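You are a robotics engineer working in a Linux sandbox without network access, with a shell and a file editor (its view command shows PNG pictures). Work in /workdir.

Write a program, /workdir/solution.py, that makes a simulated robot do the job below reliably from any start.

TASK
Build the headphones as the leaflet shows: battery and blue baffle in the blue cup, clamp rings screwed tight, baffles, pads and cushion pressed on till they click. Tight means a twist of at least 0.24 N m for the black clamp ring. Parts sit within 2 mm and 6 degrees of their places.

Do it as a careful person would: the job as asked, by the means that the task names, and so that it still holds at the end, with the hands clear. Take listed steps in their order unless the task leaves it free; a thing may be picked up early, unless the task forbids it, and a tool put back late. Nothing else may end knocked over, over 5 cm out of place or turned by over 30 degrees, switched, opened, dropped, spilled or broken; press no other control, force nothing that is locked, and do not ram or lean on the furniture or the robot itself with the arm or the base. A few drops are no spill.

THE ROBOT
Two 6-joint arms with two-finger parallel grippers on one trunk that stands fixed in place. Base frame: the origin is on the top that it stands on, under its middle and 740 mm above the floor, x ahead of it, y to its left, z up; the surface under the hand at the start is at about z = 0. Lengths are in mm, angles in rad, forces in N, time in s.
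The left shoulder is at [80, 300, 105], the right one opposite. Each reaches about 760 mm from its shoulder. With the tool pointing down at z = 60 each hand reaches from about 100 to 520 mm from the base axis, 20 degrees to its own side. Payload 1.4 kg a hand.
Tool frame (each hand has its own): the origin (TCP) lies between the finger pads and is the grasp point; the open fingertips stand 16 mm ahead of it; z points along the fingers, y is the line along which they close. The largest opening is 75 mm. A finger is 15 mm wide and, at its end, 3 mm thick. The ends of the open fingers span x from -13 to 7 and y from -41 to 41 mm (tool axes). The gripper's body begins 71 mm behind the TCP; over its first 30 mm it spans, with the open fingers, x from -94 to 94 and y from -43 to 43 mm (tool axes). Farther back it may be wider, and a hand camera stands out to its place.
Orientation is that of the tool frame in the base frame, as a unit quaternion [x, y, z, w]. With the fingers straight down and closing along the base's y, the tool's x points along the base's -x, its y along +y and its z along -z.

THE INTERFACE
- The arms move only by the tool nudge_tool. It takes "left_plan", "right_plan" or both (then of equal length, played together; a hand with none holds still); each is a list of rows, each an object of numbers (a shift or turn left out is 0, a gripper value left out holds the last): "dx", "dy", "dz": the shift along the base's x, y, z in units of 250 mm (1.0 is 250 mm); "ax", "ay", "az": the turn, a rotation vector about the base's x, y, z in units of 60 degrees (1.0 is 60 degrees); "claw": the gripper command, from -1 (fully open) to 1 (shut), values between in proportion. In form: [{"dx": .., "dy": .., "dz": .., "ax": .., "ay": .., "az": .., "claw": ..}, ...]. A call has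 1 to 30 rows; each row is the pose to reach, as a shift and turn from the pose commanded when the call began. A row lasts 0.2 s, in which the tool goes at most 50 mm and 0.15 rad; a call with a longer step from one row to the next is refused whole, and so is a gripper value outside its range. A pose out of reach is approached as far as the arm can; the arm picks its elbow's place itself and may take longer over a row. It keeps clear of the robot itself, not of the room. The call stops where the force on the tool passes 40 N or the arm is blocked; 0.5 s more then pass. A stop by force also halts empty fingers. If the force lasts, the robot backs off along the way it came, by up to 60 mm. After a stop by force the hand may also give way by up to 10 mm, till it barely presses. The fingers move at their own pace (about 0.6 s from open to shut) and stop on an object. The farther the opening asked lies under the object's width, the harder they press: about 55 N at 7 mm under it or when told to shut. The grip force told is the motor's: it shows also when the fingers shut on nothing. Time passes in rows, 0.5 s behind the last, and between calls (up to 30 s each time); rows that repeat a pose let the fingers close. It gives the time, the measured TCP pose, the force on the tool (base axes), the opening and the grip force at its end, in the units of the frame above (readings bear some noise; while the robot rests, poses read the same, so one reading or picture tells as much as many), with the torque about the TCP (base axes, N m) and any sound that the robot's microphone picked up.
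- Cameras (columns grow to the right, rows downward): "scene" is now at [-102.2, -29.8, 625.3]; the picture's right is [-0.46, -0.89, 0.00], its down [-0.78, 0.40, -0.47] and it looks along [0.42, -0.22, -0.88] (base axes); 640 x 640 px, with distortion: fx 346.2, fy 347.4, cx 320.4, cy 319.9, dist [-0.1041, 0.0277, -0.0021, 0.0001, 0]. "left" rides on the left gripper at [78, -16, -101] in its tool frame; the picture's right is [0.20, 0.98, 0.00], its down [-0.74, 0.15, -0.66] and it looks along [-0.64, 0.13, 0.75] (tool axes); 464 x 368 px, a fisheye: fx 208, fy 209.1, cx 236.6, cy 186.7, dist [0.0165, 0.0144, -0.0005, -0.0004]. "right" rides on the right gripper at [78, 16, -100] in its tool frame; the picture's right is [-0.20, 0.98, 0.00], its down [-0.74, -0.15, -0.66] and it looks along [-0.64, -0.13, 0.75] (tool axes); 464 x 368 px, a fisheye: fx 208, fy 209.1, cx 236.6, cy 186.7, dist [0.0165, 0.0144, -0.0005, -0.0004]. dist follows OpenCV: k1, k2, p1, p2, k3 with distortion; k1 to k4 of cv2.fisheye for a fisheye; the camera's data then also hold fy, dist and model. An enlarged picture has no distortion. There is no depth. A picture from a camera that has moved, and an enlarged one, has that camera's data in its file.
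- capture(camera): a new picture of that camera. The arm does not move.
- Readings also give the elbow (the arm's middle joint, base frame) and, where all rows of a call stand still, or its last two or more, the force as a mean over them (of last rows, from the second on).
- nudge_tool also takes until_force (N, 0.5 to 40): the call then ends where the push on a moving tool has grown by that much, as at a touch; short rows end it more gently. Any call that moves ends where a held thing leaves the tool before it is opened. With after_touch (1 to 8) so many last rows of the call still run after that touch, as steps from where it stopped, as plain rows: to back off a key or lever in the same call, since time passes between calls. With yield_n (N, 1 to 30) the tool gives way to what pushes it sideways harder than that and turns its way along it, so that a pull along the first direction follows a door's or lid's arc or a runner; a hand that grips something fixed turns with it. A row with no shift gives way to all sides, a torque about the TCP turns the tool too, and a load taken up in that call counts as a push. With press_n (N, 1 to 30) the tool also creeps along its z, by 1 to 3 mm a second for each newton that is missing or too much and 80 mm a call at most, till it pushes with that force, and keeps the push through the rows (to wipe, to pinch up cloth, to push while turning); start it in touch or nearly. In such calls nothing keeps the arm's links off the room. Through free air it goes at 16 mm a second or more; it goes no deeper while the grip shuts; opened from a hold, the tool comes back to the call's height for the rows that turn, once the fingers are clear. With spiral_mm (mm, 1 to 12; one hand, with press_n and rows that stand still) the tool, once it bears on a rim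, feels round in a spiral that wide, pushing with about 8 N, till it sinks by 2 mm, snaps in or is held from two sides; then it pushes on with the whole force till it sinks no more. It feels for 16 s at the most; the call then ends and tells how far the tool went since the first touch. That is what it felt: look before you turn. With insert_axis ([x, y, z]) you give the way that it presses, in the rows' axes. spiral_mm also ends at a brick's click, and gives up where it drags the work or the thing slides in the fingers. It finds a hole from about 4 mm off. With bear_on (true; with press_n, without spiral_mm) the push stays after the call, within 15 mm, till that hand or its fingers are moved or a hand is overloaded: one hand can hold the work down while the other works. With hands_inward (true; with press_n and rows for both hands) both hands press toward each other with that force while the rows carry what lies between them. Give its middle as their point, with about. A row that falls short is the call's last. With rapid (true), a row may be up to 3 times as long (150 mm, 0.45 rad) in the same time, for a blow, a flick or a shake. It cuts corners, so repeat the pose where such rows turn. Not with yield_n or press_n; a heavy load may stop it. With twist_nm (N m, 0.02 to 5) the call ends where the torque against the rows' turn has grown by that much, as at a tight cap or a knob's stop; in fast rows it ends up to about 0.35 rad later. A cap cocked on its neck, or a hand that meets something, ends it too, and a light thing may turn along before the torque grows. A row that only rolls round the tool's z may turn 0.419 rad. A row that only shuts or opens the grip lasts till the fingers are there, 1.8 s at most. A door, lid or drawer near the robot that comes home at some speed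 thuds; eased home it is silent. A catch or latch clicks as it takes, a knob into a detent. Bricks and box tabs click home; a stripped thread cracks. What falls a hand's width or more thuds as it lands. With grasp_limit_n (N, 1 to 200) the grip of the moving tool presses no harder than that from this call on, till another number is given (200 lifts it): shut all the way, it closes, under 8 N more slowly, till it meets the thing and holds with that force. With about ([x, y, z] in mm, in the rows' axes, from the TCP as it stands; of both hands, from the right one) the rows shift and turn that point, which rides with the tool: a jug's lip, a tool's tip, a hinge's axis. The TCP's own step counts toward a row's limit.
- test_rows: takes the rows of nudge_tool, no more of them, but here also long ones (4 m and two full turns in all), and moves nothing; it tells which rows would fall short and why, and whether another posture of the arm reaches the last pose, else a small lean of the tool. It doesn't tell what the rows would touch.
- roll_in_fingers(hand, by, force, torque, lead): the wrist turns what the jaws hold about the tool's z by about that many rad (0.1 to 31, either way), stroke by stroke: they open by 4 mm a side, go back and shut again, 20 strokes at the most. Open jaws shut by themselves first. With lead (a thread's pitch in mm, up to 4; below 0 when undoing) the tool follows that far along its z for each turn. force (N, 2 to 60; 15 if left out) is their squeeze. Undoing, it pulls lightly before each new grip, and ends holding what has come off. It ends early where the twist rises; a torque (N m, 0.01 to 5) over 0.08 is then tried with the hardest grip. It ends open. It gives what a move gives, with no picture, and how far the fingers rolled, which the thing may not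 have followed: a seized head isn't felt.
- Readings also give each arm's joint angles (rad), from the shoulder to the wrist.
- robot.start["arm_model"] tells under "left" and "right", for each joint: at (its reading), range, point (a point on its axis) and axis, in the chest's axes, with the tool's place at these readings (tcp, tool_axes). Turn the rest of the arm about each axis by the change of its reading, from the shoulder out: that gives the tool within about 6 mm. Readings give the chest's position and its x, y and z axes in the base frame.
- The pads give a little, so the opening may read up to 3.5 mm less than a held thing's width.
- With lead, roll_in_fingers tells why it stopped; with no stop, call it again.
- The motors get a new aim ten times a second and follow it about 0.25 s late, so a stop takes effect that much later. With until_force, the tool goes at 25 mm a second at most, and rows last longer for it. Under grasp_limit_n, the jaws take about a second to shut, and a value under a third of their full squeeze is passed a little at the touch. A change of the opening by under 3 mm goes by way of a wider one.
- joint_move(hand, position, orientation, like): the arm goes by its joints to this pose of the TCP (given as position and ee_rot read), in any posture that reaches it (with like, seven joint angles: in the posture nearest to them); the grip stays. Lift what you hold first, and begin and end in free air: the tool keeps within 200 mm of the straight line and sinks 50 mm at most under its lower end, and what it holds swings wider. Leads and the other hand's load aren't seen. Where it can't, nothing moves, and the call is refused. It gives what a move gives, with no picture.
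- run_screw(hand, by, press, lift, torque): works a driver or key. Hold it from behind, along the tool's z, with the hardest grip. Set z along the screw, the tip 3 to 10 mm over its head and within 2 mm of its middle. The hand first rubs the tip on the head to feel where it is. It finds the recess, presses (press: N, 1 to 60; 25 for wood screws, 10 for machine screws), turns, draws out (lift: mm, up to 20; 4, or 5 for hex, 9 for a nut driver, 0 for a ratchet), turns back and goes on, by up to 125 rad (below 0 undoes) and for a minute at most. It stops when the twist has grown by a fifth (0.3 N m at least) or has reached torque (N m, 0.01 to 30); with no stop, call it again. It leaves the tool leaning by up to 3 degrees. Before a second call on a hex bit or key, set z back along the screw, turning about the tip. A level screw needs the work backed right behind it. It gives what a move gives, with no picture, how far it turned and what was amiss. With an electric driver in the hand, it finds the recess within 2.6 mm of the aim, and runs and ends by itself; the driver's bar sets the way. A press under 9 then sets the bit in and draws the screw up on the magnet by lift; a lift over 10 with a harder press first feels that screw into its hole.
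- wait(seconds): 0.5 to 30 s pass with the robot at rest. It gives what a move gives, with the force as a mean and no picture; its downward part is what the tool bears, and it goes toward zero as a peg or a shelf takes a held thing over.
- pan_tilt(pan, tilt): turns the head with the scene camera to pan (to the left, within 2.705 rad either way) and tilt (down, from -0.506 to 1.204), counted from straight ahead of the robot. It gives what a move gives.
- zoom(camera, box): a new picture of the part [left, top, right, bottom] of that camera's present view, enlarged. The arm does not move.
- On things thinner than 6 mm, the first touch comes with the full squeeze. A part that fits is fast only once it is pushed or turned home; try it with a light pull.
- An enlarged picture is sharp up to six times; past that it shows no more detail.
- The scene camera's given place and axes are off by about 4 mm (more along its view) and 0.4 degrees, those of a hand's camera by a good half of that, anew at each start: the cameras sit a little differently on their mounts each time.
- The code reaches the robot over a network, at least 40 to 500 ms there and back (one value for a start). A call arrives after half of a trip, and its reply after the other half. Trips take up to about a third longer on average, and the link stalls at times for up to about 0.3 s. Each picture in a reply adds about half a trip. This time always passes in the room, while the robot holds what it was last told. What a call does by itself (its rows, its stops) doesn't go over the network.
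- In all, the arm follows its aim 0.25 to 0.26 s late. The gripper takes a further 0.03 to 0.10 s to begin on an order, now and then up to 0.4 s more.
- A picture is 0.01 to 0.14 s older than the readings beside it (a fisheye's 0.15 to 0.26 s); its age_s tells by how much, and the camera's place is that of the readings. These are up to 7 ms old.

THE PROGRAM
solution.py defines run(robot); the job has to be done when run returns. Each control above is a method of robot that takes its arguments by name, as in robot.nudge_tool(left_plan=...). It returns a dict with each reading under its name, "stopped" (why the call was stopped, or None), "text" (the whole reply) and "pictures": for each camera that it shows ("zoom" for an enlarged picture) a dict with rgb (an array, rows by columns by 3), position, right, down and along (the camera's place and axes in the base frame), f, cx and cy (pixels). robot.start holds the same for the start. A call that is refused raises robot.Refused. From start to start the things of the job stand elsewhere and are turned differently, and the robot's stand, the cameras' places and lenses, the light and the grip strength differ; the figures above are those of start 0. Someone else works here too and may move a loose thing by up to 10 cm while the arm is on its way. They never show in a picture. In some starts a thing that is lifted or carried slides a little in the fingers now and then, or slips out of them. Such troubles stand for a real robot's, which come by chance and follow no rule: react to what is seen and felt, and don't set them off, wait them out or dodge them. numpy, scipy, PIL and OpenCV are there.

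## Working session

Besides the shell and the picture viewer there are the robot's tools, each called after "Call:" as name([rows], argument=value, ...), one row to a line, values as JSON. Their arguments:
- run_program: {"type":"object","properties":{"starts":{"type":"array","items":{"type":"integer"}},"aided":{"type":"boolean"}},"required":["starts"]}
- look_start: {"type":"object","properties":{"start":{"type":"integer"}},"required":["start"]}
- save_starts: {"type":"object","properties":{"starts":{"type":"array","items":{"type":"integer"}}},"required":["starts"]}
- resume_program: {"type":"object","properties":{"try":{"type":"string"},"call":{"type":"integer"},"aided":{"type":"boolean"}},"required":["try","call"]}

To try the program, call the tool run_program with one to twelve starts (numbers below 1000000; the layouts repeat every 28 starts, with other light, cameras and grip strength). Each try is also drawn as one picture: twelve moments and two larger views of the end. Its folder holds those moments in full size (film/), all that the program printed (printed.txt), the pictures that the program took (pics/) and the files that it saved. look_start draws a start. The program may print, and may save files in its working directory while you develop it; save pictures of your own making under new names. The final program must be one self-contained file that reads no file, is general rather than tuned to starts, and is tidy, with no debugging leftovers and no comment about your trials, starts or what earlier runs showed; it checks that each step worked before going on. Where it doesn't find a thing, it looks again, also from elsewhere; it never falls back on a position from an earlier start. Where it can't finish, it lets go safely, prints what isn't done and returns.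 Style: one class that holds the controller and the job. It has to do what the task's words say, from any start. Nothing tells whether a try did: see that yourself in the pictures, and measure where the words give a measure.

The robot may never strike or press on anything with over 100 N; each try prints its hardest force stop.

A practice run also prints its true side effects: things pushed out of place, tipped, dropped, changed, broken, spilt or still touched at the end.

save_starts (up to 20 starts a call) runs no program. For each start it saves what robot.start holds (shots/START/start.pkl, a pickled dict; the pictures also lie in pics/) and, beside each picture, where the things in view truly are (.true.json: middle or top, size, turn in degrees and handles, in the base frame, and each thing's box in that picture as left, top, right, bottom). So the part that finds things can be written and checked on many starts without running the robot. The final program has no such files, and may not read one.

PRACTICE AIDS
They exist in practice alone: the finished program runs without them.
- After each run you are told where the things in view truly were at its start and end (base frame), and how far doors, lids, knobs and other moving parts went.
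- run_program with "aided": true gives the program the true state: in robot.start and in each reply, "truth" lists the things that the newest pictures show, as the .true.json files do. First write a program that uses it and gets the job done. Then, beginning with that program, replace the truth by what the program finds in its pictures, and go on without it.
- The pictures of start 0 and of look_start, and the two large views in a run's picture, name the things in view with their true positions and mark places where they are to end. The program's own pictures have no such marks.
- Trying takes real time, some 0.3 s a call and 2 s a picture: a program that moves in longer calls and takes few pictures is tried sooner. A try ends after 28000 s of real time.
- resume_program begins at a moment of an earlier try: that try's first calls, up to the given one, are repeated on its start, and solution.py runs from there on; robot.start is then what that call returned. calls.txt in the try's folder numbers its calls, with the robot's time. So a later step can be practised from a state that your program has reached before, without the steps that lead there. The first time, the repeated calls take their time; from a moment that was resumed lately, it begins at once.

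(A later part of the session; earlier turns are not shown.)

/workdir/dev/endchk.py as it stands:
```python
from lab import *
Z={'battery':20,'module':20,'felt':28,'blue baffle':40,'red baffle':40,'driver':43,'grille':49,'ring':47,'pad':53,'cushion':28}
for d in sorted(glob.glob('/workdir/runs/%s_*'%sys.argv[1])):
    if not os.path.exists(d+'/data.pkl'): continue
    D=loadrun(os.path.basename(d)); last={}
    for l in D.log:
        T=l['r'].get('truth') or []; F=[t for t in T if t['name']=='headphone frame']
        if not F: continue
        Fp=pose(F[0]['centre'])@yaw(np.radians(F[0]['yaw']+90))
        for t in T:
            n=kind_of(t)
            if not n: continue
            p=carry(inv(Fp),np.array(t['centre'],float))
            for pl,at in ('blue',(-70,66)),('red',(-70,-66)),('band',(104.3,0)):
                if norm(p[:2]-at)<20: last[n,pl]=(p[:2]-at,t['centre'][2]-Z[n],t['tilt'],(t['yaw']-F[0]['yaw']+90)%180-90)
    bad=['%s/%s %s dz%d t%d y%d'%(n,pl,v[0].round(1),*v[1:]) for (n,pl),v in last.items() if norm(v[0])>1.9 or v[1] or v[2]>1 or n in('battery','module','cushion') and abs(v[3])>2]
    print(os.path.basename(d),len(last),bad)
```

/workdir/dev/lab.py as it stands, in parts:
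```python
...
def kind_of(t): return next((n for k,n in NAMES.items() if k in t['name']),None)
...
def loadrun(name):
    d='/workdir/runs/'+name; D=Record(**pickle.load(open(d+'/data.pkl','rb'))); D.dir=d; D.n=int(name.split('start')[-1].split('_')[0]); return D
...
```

View /tmp/a.png

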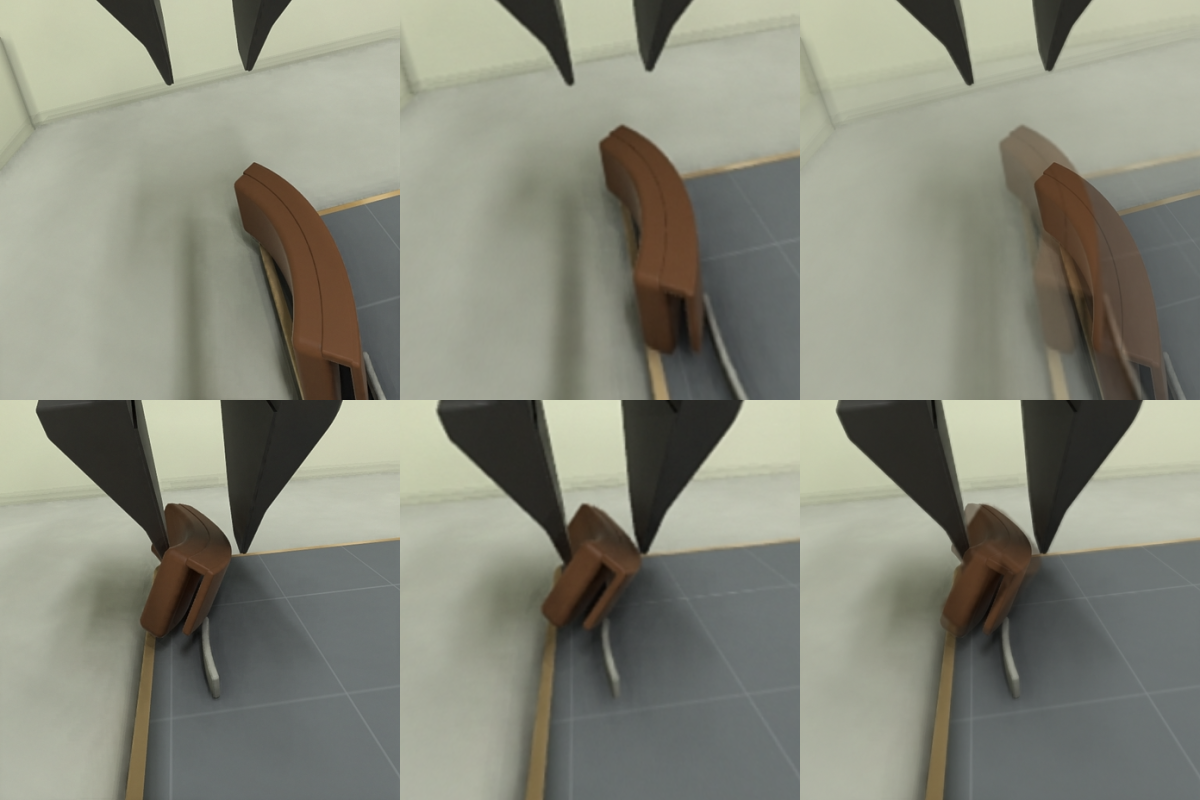

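```bash
cd /workdir && dev/st 049_start207 'felt blue' 30; echo; dev/st 049_start212 'module red' 40; echo; dev/st 049_start212 'cushion' 40; echo; dev/st 049_start217 'blue baffle' 30; echo; dev/st 049_start245 'module' 30; echo; dev/st 049_start207 'cushion' 30
```

```text
[161 294] STEP assemble felt blue cpu 91
[165 303] see felt right 0.96 [-1.7 0.2 -0.4 -0.3 7 -0.1] tilt 19 dz 0.2
[168 313] see felt right 0.95 [1.7 -0.3 0.2 -1 -3.7 -0.3] tilt 23 dz 0.6
[171 320] see felt right 0.93 [0.4 -0.6 0.5 -0.1 -1.2 0 ] tilt 24 dz 0.2
[174 326] see felt right 0.86 [1 -1.3 0.6 1.2 -0.7 0.6] tilt 25 dz 0.0
[174 326] SETBACK no sure grip on the felt ['approach']
[181 338] see felt right 0.95 [-1.9 2.5 0.5 -1.9 0.2 -0.9] tilt 25 dz 0.8
[181 338] option right cost 9.3 pick 6.9 pitch 0.60 at [183 -326 12.] stop [241 -399 12.]
[183 340] see felt right 0.94 [0.4 -0 0.4 1.3 0.3 0.6] tilt 24 dz 0.5
[189 348] held 0.94 [0.7 0.2 -1.3 1.2 -0.5 0.8] 42.1
[202 366] see felt right 0.94 [1.1 -1.2 -1.9 -0.6 -0.1 0 ] tilt 0 dz 0.7
[202 366] option right cost 0.2 pick 0.0 pitch 0.00 at [241 -398 16.] stop None
[204 368] see felt right 0.96 [-0.1 0.1 0.7 -0 0 0 ] tilt 0 dz 0.7
[209 373] held 0.98 [-0 -0.9 -0.7 0.4 0.1 0 ] 42.2
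[213 378] off 0.86 [-0.5 -0.1 18.2 0 0.1 -0 ]
[215 380] off 0.80 [-1.3 -0.3 11.2 -0 0.3 -0 ]
[218 390] off 0.76 [-0.9 0.7 -0 0.2 0 -0 ]
[222 402] off 0.75 [-0.5 -0.9 0.1 -0.1 0.2 0 ]
[227 408] EXAMINE felt True 0.87 [-0.5 -0.9 0 0 -0 0 ] [([287, -170, 28], 0)]

[107 243] STEP assemble module red cpu 131
[114 256] see module right 0.77 [13 3 -2.4 -0.6 -0 6.2] tilt 0 dz -2.4
[114 256] option right cost 2.7 pick 0.3 pitch 0.20 at [294 -227 17.] stop None
[116 259] see module right 0.59 [0.2 -1.1 -2.5 0 -0 0 ] tilt 0 dz -2.5
[122 266] held 0.73 [-0 -0.3 -0.7 -0.3 -1.2 -0.2] 23.0
[126 271] SLID [-0.5 -0 0.5 -0.1 2 -0.1]
[126 271] off 0.53 [-1.4 -1.8 13.8 -2.4 -0.2 0 ]
[128 273] off 0.69 [-1.2 -0.7 4.9 -0.6 -0.1 0.1]
[130 280] off 0.73 [0.1 -1.6 2.5 0 0.1 0.1]
[133 289] off 0.80 [0.8 -0.2 2.4 0.1 -0.3 0.2]
[136 297] off 0.77 [-0.3 0.4 2.8 0.2 -0.4 -0 ]
[139 305] off 0.78 [-2 0.5 2.6 0.1 0.1 0 ]
[142 314] off 0.78 [0.5 0.1 2.6 0.1 -0.1 -0 ]
[143 315] SETBACK the module does not go into its place []
[148 322] SLID [0.4 -0 -0.3 0.1 -1.7 -0.1]
[165 348] see module left 0.71 [-8.2 -1.2 0.7 0.4 -1.1 -8.5] tilt 0 dz 0.2
[165 348] option left cost 1.3 pick 0.3 pitch 0.00 at [296 -15 17.] stop None
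[167 351] see module left 0.75 [0.4 -0.2 -0 -0 -0 -0.1] tilt 0 dz -0.0
[173 358] held 0.70 [-0.1 -2.4 -1.6 2.9 -1 0.3] 22.8
[177 364] off 0.80 [-1.8 1.6 14.3 0.2 0.1 -0.1]
[179 366] off 0.80 [-1 0.8 7.7 0.3 0.3 -0 ]
[181 373] off 0.71 [0.5 -0.2 -0.2 -0.1 -0.2 0 ]
[186 379] EXAMINE module True 0.78 [0.5 0.1 0 -0 -0 0 ] [([287, 99, 20], 0)]

[679 1186] STEP assemble cushion band cpu 208
[686 1210] see cushion right 0.85 [13.5 20.1 -11.8 -1.2 -2.8 6.1] tilt 92 dz -11.6
[689 1223] see cushion right 0.89 [0.4 1 -11.8 0.2 -0.1 0.1] tilt 92 dz -11.6
[689 1223] option right cost 15.0 pick 7.5 pitch 1.66 at [541 -199 16.] stop [344 -49 21.]
[691 1225] see cushion right 0.86 [-0.9 -0.5 -11.8 0.1 0.8 -0.3] tilt 92 dz -11.9
[697 1232] held 0.08 [0 0 0 -0 0 0.] 30.4
[700 1238] SLID [9.3 9 2.7 -1.1 -72.6 0.1]
[700 1238] SETBACK the cushion has slid in the fingers ['set_down', 'check_hold']
[724 1280] see cushion left 0.64 [-10.1 32.4 2.9 80.7 52.7 -104.8] tilt 86 dz -14.0
[731 1302] see cushion right 0.83 [15 -21.5 -2.6 4.7 -5.5 -172 ] tilt 89 dz -1.0
[738 1323] see cushion left 0.74 [-13.1 -5.4 1.3 -1.5 -3.7 -8.9] tilt 91 dz 0.5
[738 1323] option left cost 9.0 pick 0.9 pitch 1.57 at [315 -45 28.] stop [401 352 21.]
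[740 1326] see cushion left 0.91 [0.3 -1.1 3.7 0.4 1.3 0.3] tilt 90 dz 4.6
[745 1331] held 0.90 [-0.6 0.1 0.8 -0.5 0.9 -0.3] 30.3
[760 1361] see cushion left 0.78 [-0.9 -7.1 -17.8 29.3 -6.2 -1 ] tilt 0 dz -0.7
[763 1365] see cushion left 0.71 [1.2 -0.3 0.3 -0 -0 -0.3] tilt 0 dz 0.3
[763 1365] option left cost 1.0 pick 0.0 pitch 0.00 at [394 347 28.] stop None
[765 1367] see cushion left 0.62 [-0.2 0.3 -0.2 -0.1 0 0.2] tilt 0 dz -0.3
[771 1376] held 0.51 [-2.5 0.3 -0.5 0.7 1 0.5] 19.3
[775 1381] SLID [3.1 -0.1 -0.4 0.2 0.5 2.1]
[775 1381] off 0.51 [1.7 -4 34.3 -0.6 -0.3 -2.3]
[778 1384] off 0.59 [-0.2 -0.8 26.3 -0 0.2 -0.1]
[783 1398] ! nudge_tool None {'heard': 'snap'}
[788 1404] ! nudge_tool None {'left hand out of reach, approached as far as the arm can': 'row 5 (row 5: joint 4 at its end (1 is at the shoulder); short by 5.0 mm and 0.

[200 415] STEP assemble blue baffle blue cpu 128
[204 421] see blue baffle right 0.75 [-5 3.7 0.9 0.9 -0.1 -0 ] tilt 0 dz 1.1
[204 421] option right cost 2.7 pick 2.3 pitch 0.20 at [88 -168 5.] stop None
[206 426] see blue baffle right 0.78 [-0.6 0.2 1.3 -0 -0 0 ] tilt 0 dz 1.3
[212 435] held 0.75 [-0.2 0.5 -0.3 -0.2 -0 -0 ] 45.7
[216 440] off 0.46 [-2.2 -1.2 20.6 -0 0.1 0 ]
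[218 443] SLID [-1.6 -0.1 -0.2 -0.4 -14.1 -0.1]
[218 443] SETBACK the blue baffle has slid in the fingers ['insert', 'sight', 'sight', 'check_hold']
[241 497] see blue baffle left 0.82 [-0.1 -2.7 -11.8 10.9 8.1 0 ] tilt 0 dz -1.3
[248 513] see blue baffle right 0.79 [0.1 1.5 0.5 0 -0 -0 ] tilt 0 dz 0.5
[248 513] option right cost 0.9 pick 0.9 pitch 0.00 at [337 37 17.] stop None
[250 516] see blue baffle right 0.73 [-0.5 0.4 0.5 0.1 0.1 0 ] tilt 0 dz 0.5
[256 526] held 0.76 [0.3 0.4 -0.7 0.1 0.8 0 ] 45.6
[260 532] off 0.75 [-1.2 0.6 18.8 0.2 0.3 -0 ]
[262 535] off 0.70 [-1.1 0.5 14.8 0.1 0.3 -0 ]
[264 548] ! nudge_tool None {'heard': 'snap'}

[112 234] STEP assemble module red cpu 69
[114 243] ! test right : row 17 (row 17: the arm would meet the robot's body; short by 9.0 mm and 0.0 rad; no clear posture reaches the last pose from here;
[114 243] SETBACK no way for the arm to get there ['approach', 'approach']
[123 281] see module right 0.93 [-7.6 13.4 0.5 1.3 -0.2 2.9] tilt 0 dz 1.0
[126 304] see module right 0.85 [0.7 0.6 0.4 0 -0 0.1] tilt 0 dz 0.4
[126 304] option right cost 11.9 pick 10.2 pitch 0.50 at [124 -362 5.] stop [236 -336 12.]
[128 306] see module right 0.86 [-0.1 0.6 0.2 0 0 0.2] tilt 0 dz 0.2
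[133 312] held 0.99 [3 0 0.4 0.5 0.4 -0.3] 23.0
[146 330] see module right 0.96 [3.1 -2.3 -1.2 -0 -0.2 0.2] tilt 0 dz -1.9
[146 330] option right cost 1.1 pick 0.2 pitch 0.00 at [238 -338 17.] stop None
[148 332] see module right 0.90 [-0.4 -0.5 -1.9 -0 -0 -0.2] tilt 0 dz -1.9
[153 338] held 0.79 [1 0 -0.8 -0 -1.5 0 ] 22.6
[157 343] off 0.96 [1.8 1.8 16.6 0.3 -0.1 -0.4]
[159 346] off 0.93 [-1.3 0 7.2 0 0.2 -0.1]
[161 353] off 0.93 [-0.1 -0.1 0 -0.1 0 -0.2]
[166 360] EXAMINE module True 0.82 [0.1 -0.4 0.3 -1.1 0.1 -0.6] [([288, -201, 20], 0)]

[705 1197] STEP assemble cushion band cpu 185
[709 1212] see cushion right 0.74 [1.2 -0.6 -0.9 -2.3 -0.7 1.4] tilt 90 dz -1.2
[709 1212] option right cost 24.3 pick 14.2 pitch 1.32 at [543 -607 16.] stop [380 -488 12.]
[711 1219] see cushion right 0.44 [10.5 -2.8 16.2 -0.9 -1.9 0.2] tilt 91 dz 16.2
[711 1219] SETBACK the cushion has moved []
[718 1242] see cushion right 0.75 [-6 3.3 -10.7 0.3 1.4 0.2] tilt 90 dz 5.4
[718 1242] option right cost 25.2 pick 15.1 pitch 1.32 at [547 -606 16.] stop [400 -488 12.]
[720 1248] see cushion right 0.67 [-0.7 -0.5 5.9 0.2 -0.1 -0.3] tilt 90 dz 6.0
[725 1259] held 0.11 [0 0 0 0 -0 -0.] 31.1
[739 1289] see cushion right 0.62 [-0.4 1 -3.4 12.4 4.4 6.1] tilt 43 dz 1.3
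[742 1294] see cushion right 0.69 [-1.5 -1.5 1.2 -1.6 0.4 -1.4] tilt 44 dz 0.9
[742 1294] option right cost 4.2 pick 3.5 pitch 0.00 at [397 -487 27.] stop None
[744 1297] see cushion right 0.65 [1.6 -0.1 2 -0 -0.2 -0.3] tilt 44 dz 2.0
[750 1307] held 0.67 [-1.6 -1.4 0.4 0.7 -0.7 -2.8] 19.1
[754 1313] SLID [0.3 0.1 1.1 0.2 1.6 -0.8]
[754 1313] off 0.57 [-0.8 -0.5 29.5 1.5 0.5 0.6]
[757 1315] off 0.68 [-1.1 -0.6 23.4 0.2 0.6 -0.1]
[763 1331] ! nudge_tool None {'heard': 'snap'}
```

```bash
cd /workdir && for r in runs/04[359]_*; do echo -n "$(basename $r) "; dev/st $(basename $r) 'cushion' 200 | grep -E " off | held " | awk '{printf "%s:%s ", $3, $4}'; echo; done; ls runs/045_start181/pics | wc -l;  ls runs/043_start145/pics | wc -l; grep -h "stroke" runs/049_*/log.txt | grep " 0.35 " | awk '{print $5,$7}' | sort | uniq -c | sort -k3 | head -40; cd dev; python3 endchk.py 049 | cut -c1-200
```

```text
043_start141 held:0.46 held:0.79 off:0.78 off:0.79 
043_start145 held:0.59 held:0.76 off:0.71 off:0.71 
043_start149 held:0.42 held:0.84 off:0.81 off:0.85 
043_start153 
043_start155 held:0.56 off:0.60 off:0.57 
043_start158 held:0.45 off:0.62 off:0.59 
043_start162 held:0.54 held:0.67 off:0.67 off:0.67 
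043_start163 held:0.63 off:0.74 off:0.69 
043_start164 held:0.42 held:0.78 off:0.68 off:0.72 
043_start165 held:0.40 held:0.73 off:0.64 off:0.60 
043_start166 held:0.55 held:0.85 held:0.61 off:0.52 off:0.67 
043_start167 held:0.49 held:0.72 off:0.66 off:0.71 
045_start168 held:0.82 off:0.79 off:0.79 
045_start170 held:0.66 held:0.70 held:0.66 held:0.60 off:0.58 off:0.78 
045_start171 held:0.61 held:0.67 off:0.45 off:0.48 
045_start172 held:0.22 held:0.73 off:0.64 off:0.64 
045_start174 held:0.54 held:0.52 off:0.65 off:0.61 
045_start175 held:0.78 off:0.80 off:0.80 
045_start176 held:0.59 off:0.68 off:0.69 
045_start178 held:0.58 held:0.67 held:0.68 off:0.69 off:0.65 
045_start179 held:0.67 held:0.53 off:0.54 off:0.55 
045_start180 held:0.57 held:0.78 off:0.76 off:0.79 
045_start181 held:0.83 held:0.59 held:0.17 off:0.11 off:0.71 off:0.67 held:0.83 off:0.84 off:0.79 
045_start182 held:0.75 held:0.78 held:0.70 off:0.49 off:0.50 
049_start184 held:0.55 held:0.90 held:0.60 off:0.55 off:0.59 
049_start189 held:0.88 held:0.77 off:0.58 off:0.86 
049_start190 held:0.49 held:0.65 off:0.53 off:0.53 
049_start207 held:0.11 held:0.67 off:0.57 off:0.68 
049_start208 held:0.54 held:0.70 off:0.68 off:0.68 
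049_start209 
049_start210 held:0.75 held:0.67 off:0.49 off:0.49 
049_start212 held:0.08 held:0.90 held:0.51 off:0.51 off:0.59 
049_start213 held:0.59 held:0.55 off:0.44 off:0.56 
049_start214 held:0.47 off:0.67 off:0.66 off:0.71 off:0.70 off:0.69 off:0.70 off:0.67 held:0.81 held:0.77 held:0.76 held:0.78 s.p(':off 
049_start217 held:0.88 held:0.73 off:0.72 off:0.63 
049_start245 held:0.90 held:0.80 off:0.81 off:0.80 
458
354
      1 True -0.16
      1 True -0.21
      1 True -0.24
      1 True -0.49
      2 True -0.55
      1 True -0.63
      1 True -0.69
      1 True -0.73
      1 True 0.03
      1 True 0.14
      1 True 0.17
      1 True 0.19
      1 True 0.21
      1 True 0.24
      1 True 0.28
      1 True 0.31
      1 True 0.32
      1 True 0.48
      2 True 0.68
      1 True 0.71
      1 False 0.85
049_start184 15 []
049_start189 15 ['felt/red [ 1.8 -0.8] dz0 t0 y75', 'felt/blue [-0.9 -1.8] dz0 t0 y40']
049_start190 15 []
049_start207 15 []
049_start208 15 []
049_start209 10 []
049_start210 15 ['felt/red [ 2.6 -1.7] dz0 t0 y32']
049_start212 15 []
049_start213 15 ['felt/blue [-2. -2.] dz0 t0 y19']
049_start214 15 ['battery/blue [0.6 1. ] dz13 t3 y0', 'module/red [0.6 1. ] dz14 t3 y0', 'felt/red [-0.3  2.1] dz15 t3 y37', 'felt/blue [0.8 1.9] dz13 t3 y57', 'blue baffle/blue [-0.4  1.1] dz13 t3 y-
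049_start217 15 ['felt/blue [ 1. -2.] dz0 t0 y39']
049_start245 15 ['felt/blue [-1. -2.] dz0 t0 y-81']
```

```bash
cd /workdir && cat dev/endchk.py; cat > /tmp/t13.py <<'E'
from lab import *
for n in (210,213,189,217,245):
    D=loadrun('049_start%d'%n); print(n); tags={m['i']:m['tag'] for m in D.views}; last={}
    for i,e in enumerate(D.log,1):
        T=e['r'].get('truth')
        if not T or i not in tags: continue
        fr=[t for t in T if 'frame' in t['name']]
        for t in T:
            if 'felt' in t['name'] and t['centre'][2]>25 and t['centre'][2]<30:
                side='blue' if t['centre'][1]>D.board[1,3] else 'red'
                c=np.array(t['centre'][:2]); ref=[(x['name'][:9],(c-x['centre'][:2]).tolist()) for x in T if norm(c-x['centre'][:2])<6 and kind_of(x) in('battery','module','blue baffle','red baffle') and x['centre'][2]<41]
                key=(tuple(t['centre']),)
                if last.get(side)!=key: print('  ',i,tags[i],side,t['centre'],t['yaw'],ref,[(f['centre'],f['yaw']) for f in fr]); last[side]=key
E
PYTHONPATH=$PYTHONPATH:dev python3 /tmp/t13.py | cut -c1-200; grep -h "EXAMINE felt" runs/049_*/log.txt | cut -c1-110
```

```text
from lab import *
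Z={'battery':20,'module':20,'felt':28,'blue baffle':40,'red baffle':40,'driver':43,'grille':49,'ring':47,'pad':53,'cushion':28}
for d in sorted(glob.glob('/workdir/runs/%s_*'%sys.argv[1])):
    if not os.path.exists(d+'/data.pkl'): continue
    D=loadrun(os.path.basename(d)); last={}
    for l in D.log:
        T=l['r'].get('truth') or []; F=[t for t in T if t['name']=='headphone frame']
        if not F: continue
        Fp=pose(F[0]['centre'])@yaw(np.radians(F[0]['yaw']+90))
        for t in T:
            n=kind_of(t)
            if not n: continue
            p=carry(inv(Fp),np.array(t['centre'],float))
            for pl,at in ('blue',(-70,66)),('red',(-70,-66)),('band',(104.3,0)):
                if norm(p[:2]-at)<20: last[n,pl]=(p[:2]-at,t['centre'][2]-Z[n],t['tilt'],(t['yaw']-F[0]['yaw']+90)%180-90)
    bad=['%s/%s %s dz%d t%d y%d'%(n,pl,v[0].round(1),*v[1:]) for (n,pl),v in last.items() if norm(v[0])>1.9 or v[1] or v[2]>1 or n in('battery','module','cushion') and abs(v[3])>2]
    print(os.path.basename(d),len(last),bad)
210
   204 felt red [287.0, -1.0, 28.0] -60.0 [('radio mod', [-1.0, 0.0])] [([358.0, 65.0, 28.0], -90.0)]
   208 felt red [288.0, -2.0, 28.0] -60.0 [('radio mod', [0.0, -1.0])] [([358.0, 65.0, 28.0], -90.0)]
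   227 felt blue [135.0, 403.0, 27.0] -99.0 [] [([358.0, 65.0, 28.0], -90.0)]
   236 felt blue [287.0, 132.0, 28.0] 172.0 [('pouch bat', [-1.0, 1.0])] [([358.0, 65.0, 28.0], -90.0)]
   240 felt blue [288.0, 131.0, 28.0] 172.0 [('pouch bat', [0.0, 0.0])] [([358.0, 65.0, 28.0], -90.0)]
   353 driver red [287.0, -2.0, 28.0] -60.0 [('radio mod', [0.0, -1.0]), ('red baffl', [0.0, -1.0])] [([357.0, 65.0, 28.0], -90.0)]
   490 red red [288.0, -2.0, 28.0] -59.0 [('radio mod', [1.0, -1.0]), ('red baffl', [1.0, -1.0])] [([357.0, 65.0, 28.0], -90.0)]
   507 red red [287.0, -3.0, 28.0] -60.0 [('radio mod', [1.0, -2.0]), ('red baffl', [1.0, -2.0])] [([358.0, 63.0, 28.0], -91.0)]
   516 red red [288.0, -3.0, 28.0] -59.0 [('radio mod', [2.0, -1.0]), ('red baffl', [2.0, -1.0])] [([357.0, 64.0, 28.0], -90.0)]
   571 blue red [287.0, -3.0, 28.0] -59.0 [('radio mod', [1.0, -1.0]), ('red baffl', [1.0, -1.0])] [([357.0, 64.0, 28.0], -90.0)]
   581 blue red [288.0, -2.0, 28.0] -59.0 [('radio mod', [2.0, -1.0]), ('red baffl', [2.0, -1.0])] [([356.0, 65.0, 28.0], -90.0)]
   599 blue red [292.0, -2.0, 28.0] -57.0 [('radio mod', [1.0, -1.0]), ('red baffl', [1.0, -1.0])] [([359.0, 67.0, 28.0], -88.0)]
   609 blue red [293.0, -3.0, 28.0] -56.0 [('radio mod', [1.0, -1.0]), ('red baffl', [1.0, -1.0])] [([359.0, 67.0, 28.0], -88.0)]
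213
   160 felt red [237.0, -350.0, 28.0] -138.0 [('radio mod', [-1.0, 1.0])] [([308.0, -285.0, 28.0], -90.0)]
   164 felt red [239.0, -352.0, 28.0] -138.0 [('radio mod', [1.0, -1.0])] [([308.0, -285.0, 28.0], -90.0)]
   168 felt red [238.0, -352.0, 28.0] -138.0 [('radio mod', [0.0, -1.0])] [([308.0, -285.0, 28.0], -90.0)]
   196 felt blue [238.0, -220.0, 28.0] -70.0 [('pouch bat', [0.0, -1.0])] [([308.0, -285.0, 28.0], -90.0)]
   273 driver blue [238.0, -219.0, 28.0] -70.0 [('pouch bat', [0.0, 0.0]), ('blue baff', [0.0, 0.0])] [([308.0, -285.0, 28.0], -90.0)]
   334 driver blue [238.0, -220.0, 28.0] -70.0 [('pouch bat', [0.0, -1.0]), ('blue baff', [0.0, -1.0])] [([308.0, -285.0, 28.0], -90.0)]
   417 ring red [238.0, -353.0, 28.0] -138.0 [('radio mod', [0.0, -1.0]), ('red baffl', [0.0, -2.0])] [([308.0, -286.0, 28.0], -90.0)]
   432 red blue [238.0, -221.0, 28.0] -70.0 [('pouch bat', [0.0, -1.0]), ('blue baff', [0.0, -1.0])] [([308.0, -286.0, 28.0], -90.0)]
   441 red blue [239.0, -221.0, 28.0] -70.0 [('pouch bat', [1.0, -1.0]), ('blue baff', [1.0, -1.0])] [([308.0, -286.0, 28.0], -90.0)]
   469 red red [239.0, -353.0, 28.0] -138.0 [('radio mod', [1.0, 0.0]), ('red baffl', [0.0, -1.0])] [([309.0, -286.0, 28.0], -90.0)]
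   477 red blue [236.0, -222.0, 28.0] -69.0 [('pouch bat', [0.0, -1.0]), ('blue baff', [0.0, -1.0])] [([308.0, -285.0, 28.0], -89.0)]
   488 red blue [235.0, -222.0, 28.0] -70.0 [('pouch bat', [-1.0, -1.0]), ('blue baff', [-1.0, -1.0])] [([308.0, -285.0, 28.0], -89.0)]
   515 ring blue [236.0, -222.0, 28.0] -70.0 [('pouch bat', [0.0, -1.0]), ('blue baff', [-1.0, -2.0])] [([308.0, -285.0, 28.0], -89.0)]
   546 blue blue [235.0, -222.0, 28.0] -70.0 [('pouch bat', [-1.0, -1.0]), ('blue baff', [-1.0, -2.0])] [([308.0, -285.0, 28.0], -89.0)]
   565 blue blue [236.0, -222.0, 28.0] -71.0 [('pouch bat', [0.0, -1.0]), ('blue baff', [-1.0, -2.0])] [([308.0, -285.0, 28.0], -89.0)]
   565 blue red [238.0, -353.0, 28.0] -137.0 [('radio mod', [0.0, 0.0]), ('red baffl', [0.0, -1.0])] [([308.0, -285.0, 28.0], -89.0)]
   575 blue red [239.0, -354.0, 28.0] -137.0 [('radio mod', [0.0, -1.0]), ('red baffl', [0.0, -1.0])] [([308.0, -285.0, 28.0], -89.0)]
   584 blue blue [235.0, -222.0, 28.0] -71.0 [('pouch bat', [-1.0, -1.0]), ('blue baff', [-1.0, -1.0])] [([307.0, -287.0, 28.0], -90.0)]
   584 blue red [237.0, -354.0, 28.0] -138.0 [('radio mod', [0.0, -1.0]), ('red baffl', [0.0, -1.0])] [([307.0, -287.0, 28.0], -90.0)]
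   667 cushion blue [235.0, -223.0, 28.0] -71.0 [('pouch bat', [-1.0, -2.0]), ('blue baff', [-1.0, -2.0])] []
189
   166 felt red [287.0, -201.0, 28.0] 164.0 [('radio mod', [-1.0, 0.0])] [([358.0, -135.0, 28.0], -90.0)]
   170 felt red [288.0, -202.0, 28.0] 164.0 [('radio mod', [0.0, -1.0])] [([358.0, -135.0, 28.0], -90.0)]
   196 felt blue [288.0, -70.0, 28.0] -51.0 [('pouch bat', [0.0, 0.0])] [([358.0, -135.0, 28.0], -90.0)]
   318 driver blue [287.0, -70.0, 28.0] -51.0 [('pouch bat', [-1.0, 0.0]), ('blue baff', [-1.0, -1.0])] [([358.0, -135.0, 28.0], -90.0)]
   431 ring blue [288.0, -70.0, 28.0] -51.0 [('pouch bat', [0.0, 0.0]), ('blue baff', [0.0, -1.0])] [([358.0, -135.0, 28.0], -90.0)]
   431 ring red [289.0, -202.0, 28.0] 164.0 [('radio mod', [0.0, 0.0]), ('red baffl', [1.0, -1.0])] [([358.0, -135.0, 28.0], -90.0)]
   468 red red [287.0, -202.0, 28.0] 164.0 [('radio mod', [0.0, 0.0]), ('red baffl', [0.0, -1.0])] [([358.0, -136.0, 28.0], -90.0)]
   496 red blue [286.0, -71.0, 28.0] -50.0 [('pouch bat', [0.0, -1.0]), ('blue baff', [0.0, -1.0])] [([358.0, -135.0, 28.0], -89.0)]
   496 red red [290.0, -203.0, 28.0] 165.0 [('radio mod', [1.0, -1.0]), ('red baffl', [1.0, -1.0])] [([358.0, -135.0, 28.0], -89.0)]
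   571 blue red [289.0, -203.0, 28.0] 165.0 [('radio mod', [1.0, -1.0]), ('red baffl', [1.0, -1.0])] [([357.0, -135.0, 28.0], -89.0)]
   597 blue blue [287.0, -71.0, 28.0] -49.0 [('pouch bat', [0.0, -1.0]), ('blue baff', [0.0, -1.0])] [([359.0, -134.0, 28.0], -89.0)]
   597 blue red [291.0, -203.0, 28.0] 165.0 [('radio mod', [0.0, -1.0]), ('red baffl', [1.0, -1.0])] [([359.0, -134.0, 28.0], -89.0)]
   606 blue red [292.0, -203.0, 28.0] 166.0 [('radio mod', [1.0, -1.0]), ('red baffl', [1.0, -1.0])] [([359.0, -134.0, 28.0], -88.0)]
   647 pad red [292.0, -202.0, 28.0] 166.0 [('radio mod', [1.0, 0.0]), ('red baffl', [1.0, 0.0])] []
217
   168 felt red [288.0, -201.0, 28.0] 164.0 [('radio mod', [0.0, 0.0])] [([358.0, -135.0, 28.0], -90.0)]
   194 felt blue [288.0, -69.0, 28.0] -51.0 [('pouch bat', [0.0, 0.0])] [([358.0, -135.0, 28.0], -90.0)]
   273 red baffle blue [289.0, -69.0, 28.0] -51.0 [('pouch bat', [1.0, 0.0]), ('blue baff', [1.0, 0.0])] [([358.0, -135.0, 28.0], -90.0)]
   298 driver blue [289.0, -70.0, 28.0] -51.0 [('pouch bat', [1.0, -1.0]), ('blue baff', [1.0, -1.0])] [([358.0, -135.0, 28.0], -90.0)]
   459 ring blue [288.0, -70.0, 28.0] -51.0 [('pouch bat', [1.0, -1.0]), ('blue baff', [1.0, -1.0])] [([358.0, -135.0, 28.0], -90.0)]
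   506 red red [287.0, -201.0, 28.0] 164.0 [('radio mod', [0.0, 1.0]), ('red baffl', [0.0, 1.0])] [([357.0, -136.0, 28.0], -90.0)]
   514 red blue [290.0, -71.0, 28.0] -52.0 [('pouch bat', [1.0, -1.0]), ('blue baff', [1.0, -1.0])] [([358.0, -137.0, 28.0], -91.0)]
   514 red red [286.0, -202.0, 28.0] 163.0 [('radio mod', [0.0, 0.0]), ('red baffl', [0.0, 0.0])] [([358.0, -137.0, 28.0], -91.0)]
   522 red blue [287.0, -71.0, 28.0] -51.0 [('pouch bat', [1.0, -1.0]), ('blue baff', [1.0, 0.0])] [([356.0, -136.0, 28.0], -90.0)]
   532 red blue [287.0, -72.0, 28.0] -51.0 [('pouch bat', [1.0, -1.0]), ('blue baff', [1.0, -1.0])] [([357.0, -136.0, 28.0], -90.0)]
   532 red red [287.0, -202.0, 28.0] 165.0 [('radio mod', [0.0, 1.0]), ('red baffl', [0.0, 1.0])] [([357.0, -136.0, 28.0], -90.0)]
   558 ring blue [287.0, -71.0, 28.0] -51.0 [('pouch bat', [1.0, -1.0]), ('blue baff', [0.0, -1.0])] [([357.0, -136.0, 28.0], -90.0)]
   589 blue red [286.0, -202.0, 28.0] 164.0 [('radio mod', [0.0, 1.0]), ('red baffl', [0.0, 0.0])] [([356.0, -136.0, 28.0], -90.0)]
   624 blue blue [288.0, -71.0, 28.0] -49.0 [('pouch bat', [1.0, -1.0]), ('blue baff', [1.0, -1.0])] [([359.0, -133.0, 28.0], -88.0)]
   624 blue red [292.0, -201.0, 28.0] 166.0 [('radio mod', [0.0, 1.0]), ('red baffl', [0.0, 1.0])] [([359.0, -133.0, 28.0], -88.0)]
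   635 blue red [288.0, -202.0, 28.0] 164.0 [('radio mod', [0.0, 1.0]), ('red baffl', [0.0, 0.0])] [([358.0, -136.0, 28.0], -90.0)]
   671 pad blue [289.0, -71.0, 28.0] -51.0 [('pouch bat', [1.0, -1.0]), ('blue baff', [1.0, -1.0])] []
   671 pad red [289.0, -202.0, 28.0] 164.0 [('radio mod', [0.0, 0.0]), ('red baffl', [1.0, 0.0])] []
   696 cushion blue [288.0, -72.0, 28.0] -51.0 [('pouch bat', [0.0, -2.0]), ('blue baff', [0.0, -2.0])] [([358.0, -136.0, 28.0], -90.0)]
245
   186 felt red [287.0, -200.0, 28.0] 164.0 [('radio mod', [-1.0, 1.0])] [([358.0, -135.0, 28.0], -90.0)]
   191 felt red [288.0, -200.0, 28.0] 164.0 [('radio mod', [0.0, 1.0])] [([358.0, -135.0, 28.0], -90.0)]
   211 felt blue [288.0, -70.0, 28.0] 9.0 [('pouch bat', [0.0, -1.0])] [([358.0, -135.0, 28.0], -90.0)]
   357 driver red [288.0, -201.0, 28.0] 164.0 [('red baffl', [-1.0, 0.0])] [([358.0, -135.0, 28.0], -90.0)]
   426 grille blue [288.0, -71.0, 28.0] 9.0 [('blue baff', [0.0, -2.0])] [([358.0, -135.0, 28.0], -90.0)]
   538 red blue [289.0, -71.0, 28.0] 8.0 [('blue baff', [0.0, -1.0])] [([359.0, -136.0, 28.0], -90.0)]
   546 red blue [286.0, -72.0, 28.0] 10.0 [('blue baff', [0.0, -2.0])] [([358.0, -135.0, 28.0], -89.0)]
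   546 red red [289.0, -202.0, 28.0] 167.0 [('red baffl', [-1.0, 0.0])] [([358.0, -135.0, 28.0], -89.0)]
   585 ring red [288.0, -202.0, 28.0] 168.0 [('red baffl', [-1.0, 0.0])] [([358.0, -135.0, 28.0], -89.0)]
   624 blue red [287.0, -202.0, 28.0] 167.0 [('red baffl', [-1.0, 0.0])] [([358.0, -135.0, 28.0], -89.0)]
   653 blue red [288.0, -202.0, 28.0] 168.0 [('red baffl', [-1.0, 1.0])] [([358.0, -135.0, 28.0], -89.0)]
   664 blue blue [287.0, -72.0, 28.0] 9.0 [('blue baff', [0.0, -2.0])] [([357.0, -136.0, 28.0], -90.0)]
   664 blue red [287.0, -202.0, 28.0] 167.0 [('red baffl', [-1.0, 0.0])] [([357.0, -136.0, 28.0], -90.0)]
   724 cushion red [287.0, -203.0, 28.0] 167.0 [('red baffl', [-1.0, 0.0])] [([358.0, -136.0, 28.0], -90.0)]
[157 260] EXAMINE felt True 0.96 [-0.1  0.   0.  -0.  -0.  -0. ] [([288.0, 99.0, 28.0], 0)]
[185 301] EXAMINE felt True 0.87 [-0.6  0.   0.   0.  -0.   0. ] [([287.0, 231.0, 28.0], 0)]
[175 331] EXAMINE felt True 0.93 [-0.1 -0.6  0.  -0.   0.  -0. ] [([288.0, -202.0, 28.0], 0)]
[201 365] EXAMINE felt True 0.87 [-0.2 -1.   0.   0.   0.  -0. ] [([288.0, -70.0, 28.0], 0)]
[168 315] EXAMINE felt True 0.88 [-0.7  0.3  0.  -0.  -0.   0. ] [([287.0, 0.0, 28.0], 0)]
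[195 361] EXAMINE felt True 0.80 [ 0.1 -0.3  0.   0.  -0.  -0. ] [([288.0, 132.0, 28.0], 0)]
[160 292] EXAMINE felt True 0.95 [-0.8 -0.1  0.   0.   0.  -0. ] [([287.0, -301.0, 28.0], 0)]
[227 408] EXAMINE felt True 0.87 [-0.5 -0.9  0.   0.  -0.   0. ] [([287.0, -170.0, 28.0], 0)]
[167 322] EXAMINE felt True 0.93 [-0.6 -0.2  0.   0.  -0.  -0. ] [([287.0, -1.0, 28.0], 0)]
[195 370] EXAMINE felt True 0.91 [ 0.1 -0.7  0.   0.  -0.  -0. ] [([288.0, 130.0, 28.0], 0)]
[247 487] EXAMINE felt True 0.92 [-0.1  0.6  0.  -0.  -0.  -0. ] [([288.0, -1.0, 28.0], 0)]
[275 532] EXAMINE felt True 0.85 [ 0.   0.9  0.  -0.   0.   0. ] [([288.0, 132.0, 28.0], 0)]
[213 351] EXAMINE felt True 0.99 [-0.  -0.8  0.  -0.   0.   0. ] [([288.0, -2.0, 28.0], 0)]
[245 409] EXAMINE felt True 0.89 [ 0.6  0.2  0.   0.  -0.   0. ] [([288.0, 131.0, 28.0], 0)]
[216 429] EXAMINE felt True 0.97 [-0.3  0.2  0.  -0.   0.   0. ] [([286.0, 99.0, 28.0], 0)]
[243 469] EXAMINE felt True 0.80 [-0.7 -0.1  0.   0.  -0.  -0. ] [([287.0, 231.0, 28.0], 0)]
[173 300] EXAMINE felt True 0.90 [ 0.1 -1.2  0.   0.  -0.  -0. ] [([238.0, -352.0, 28.0], 0)]
[201 345] EXAMINE felt True 0.91 [ 0.2 -0.4  0.   0.   0.  -0. ] [([238.0, -220.0, 28.0], 0)]
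[205 424] EXAMINE felt True 0.93 [-0.6 -0.4  0.   0.   0.  -0. ] [([287.0, -301.0, 28.0], 0)]
[252 502] EXAMINE felt True 0.93 [-0.4 -0.6  0.   0.   0.  -0. ] [([287.0, -170.0, 28.0], 0)]
[173 374] EXAMINE felt True 0.94 [ 0.1  0.3  0.  -0.  -0.  -0. ] [([288.0, -201.0, 28.0], 0)]
[199 413] EXAMINE felt True 0.71 [ 0.6 -0.4  0.   0.  -0.   0. ] [([288.0, -69.0, 28.0], 0)]
[191 398] EXAMINE felt True 0.96 [-0.4  0.5  0.   0.   0.   0. ] [([288.0, -200.0, 28.0], 0)]
[216 435] EXAMINE felt True 0.89 [-0.1 -0.9  0.  -0.   0.   0. ] [([288.0, -70.0, 28.0], 0)]
```

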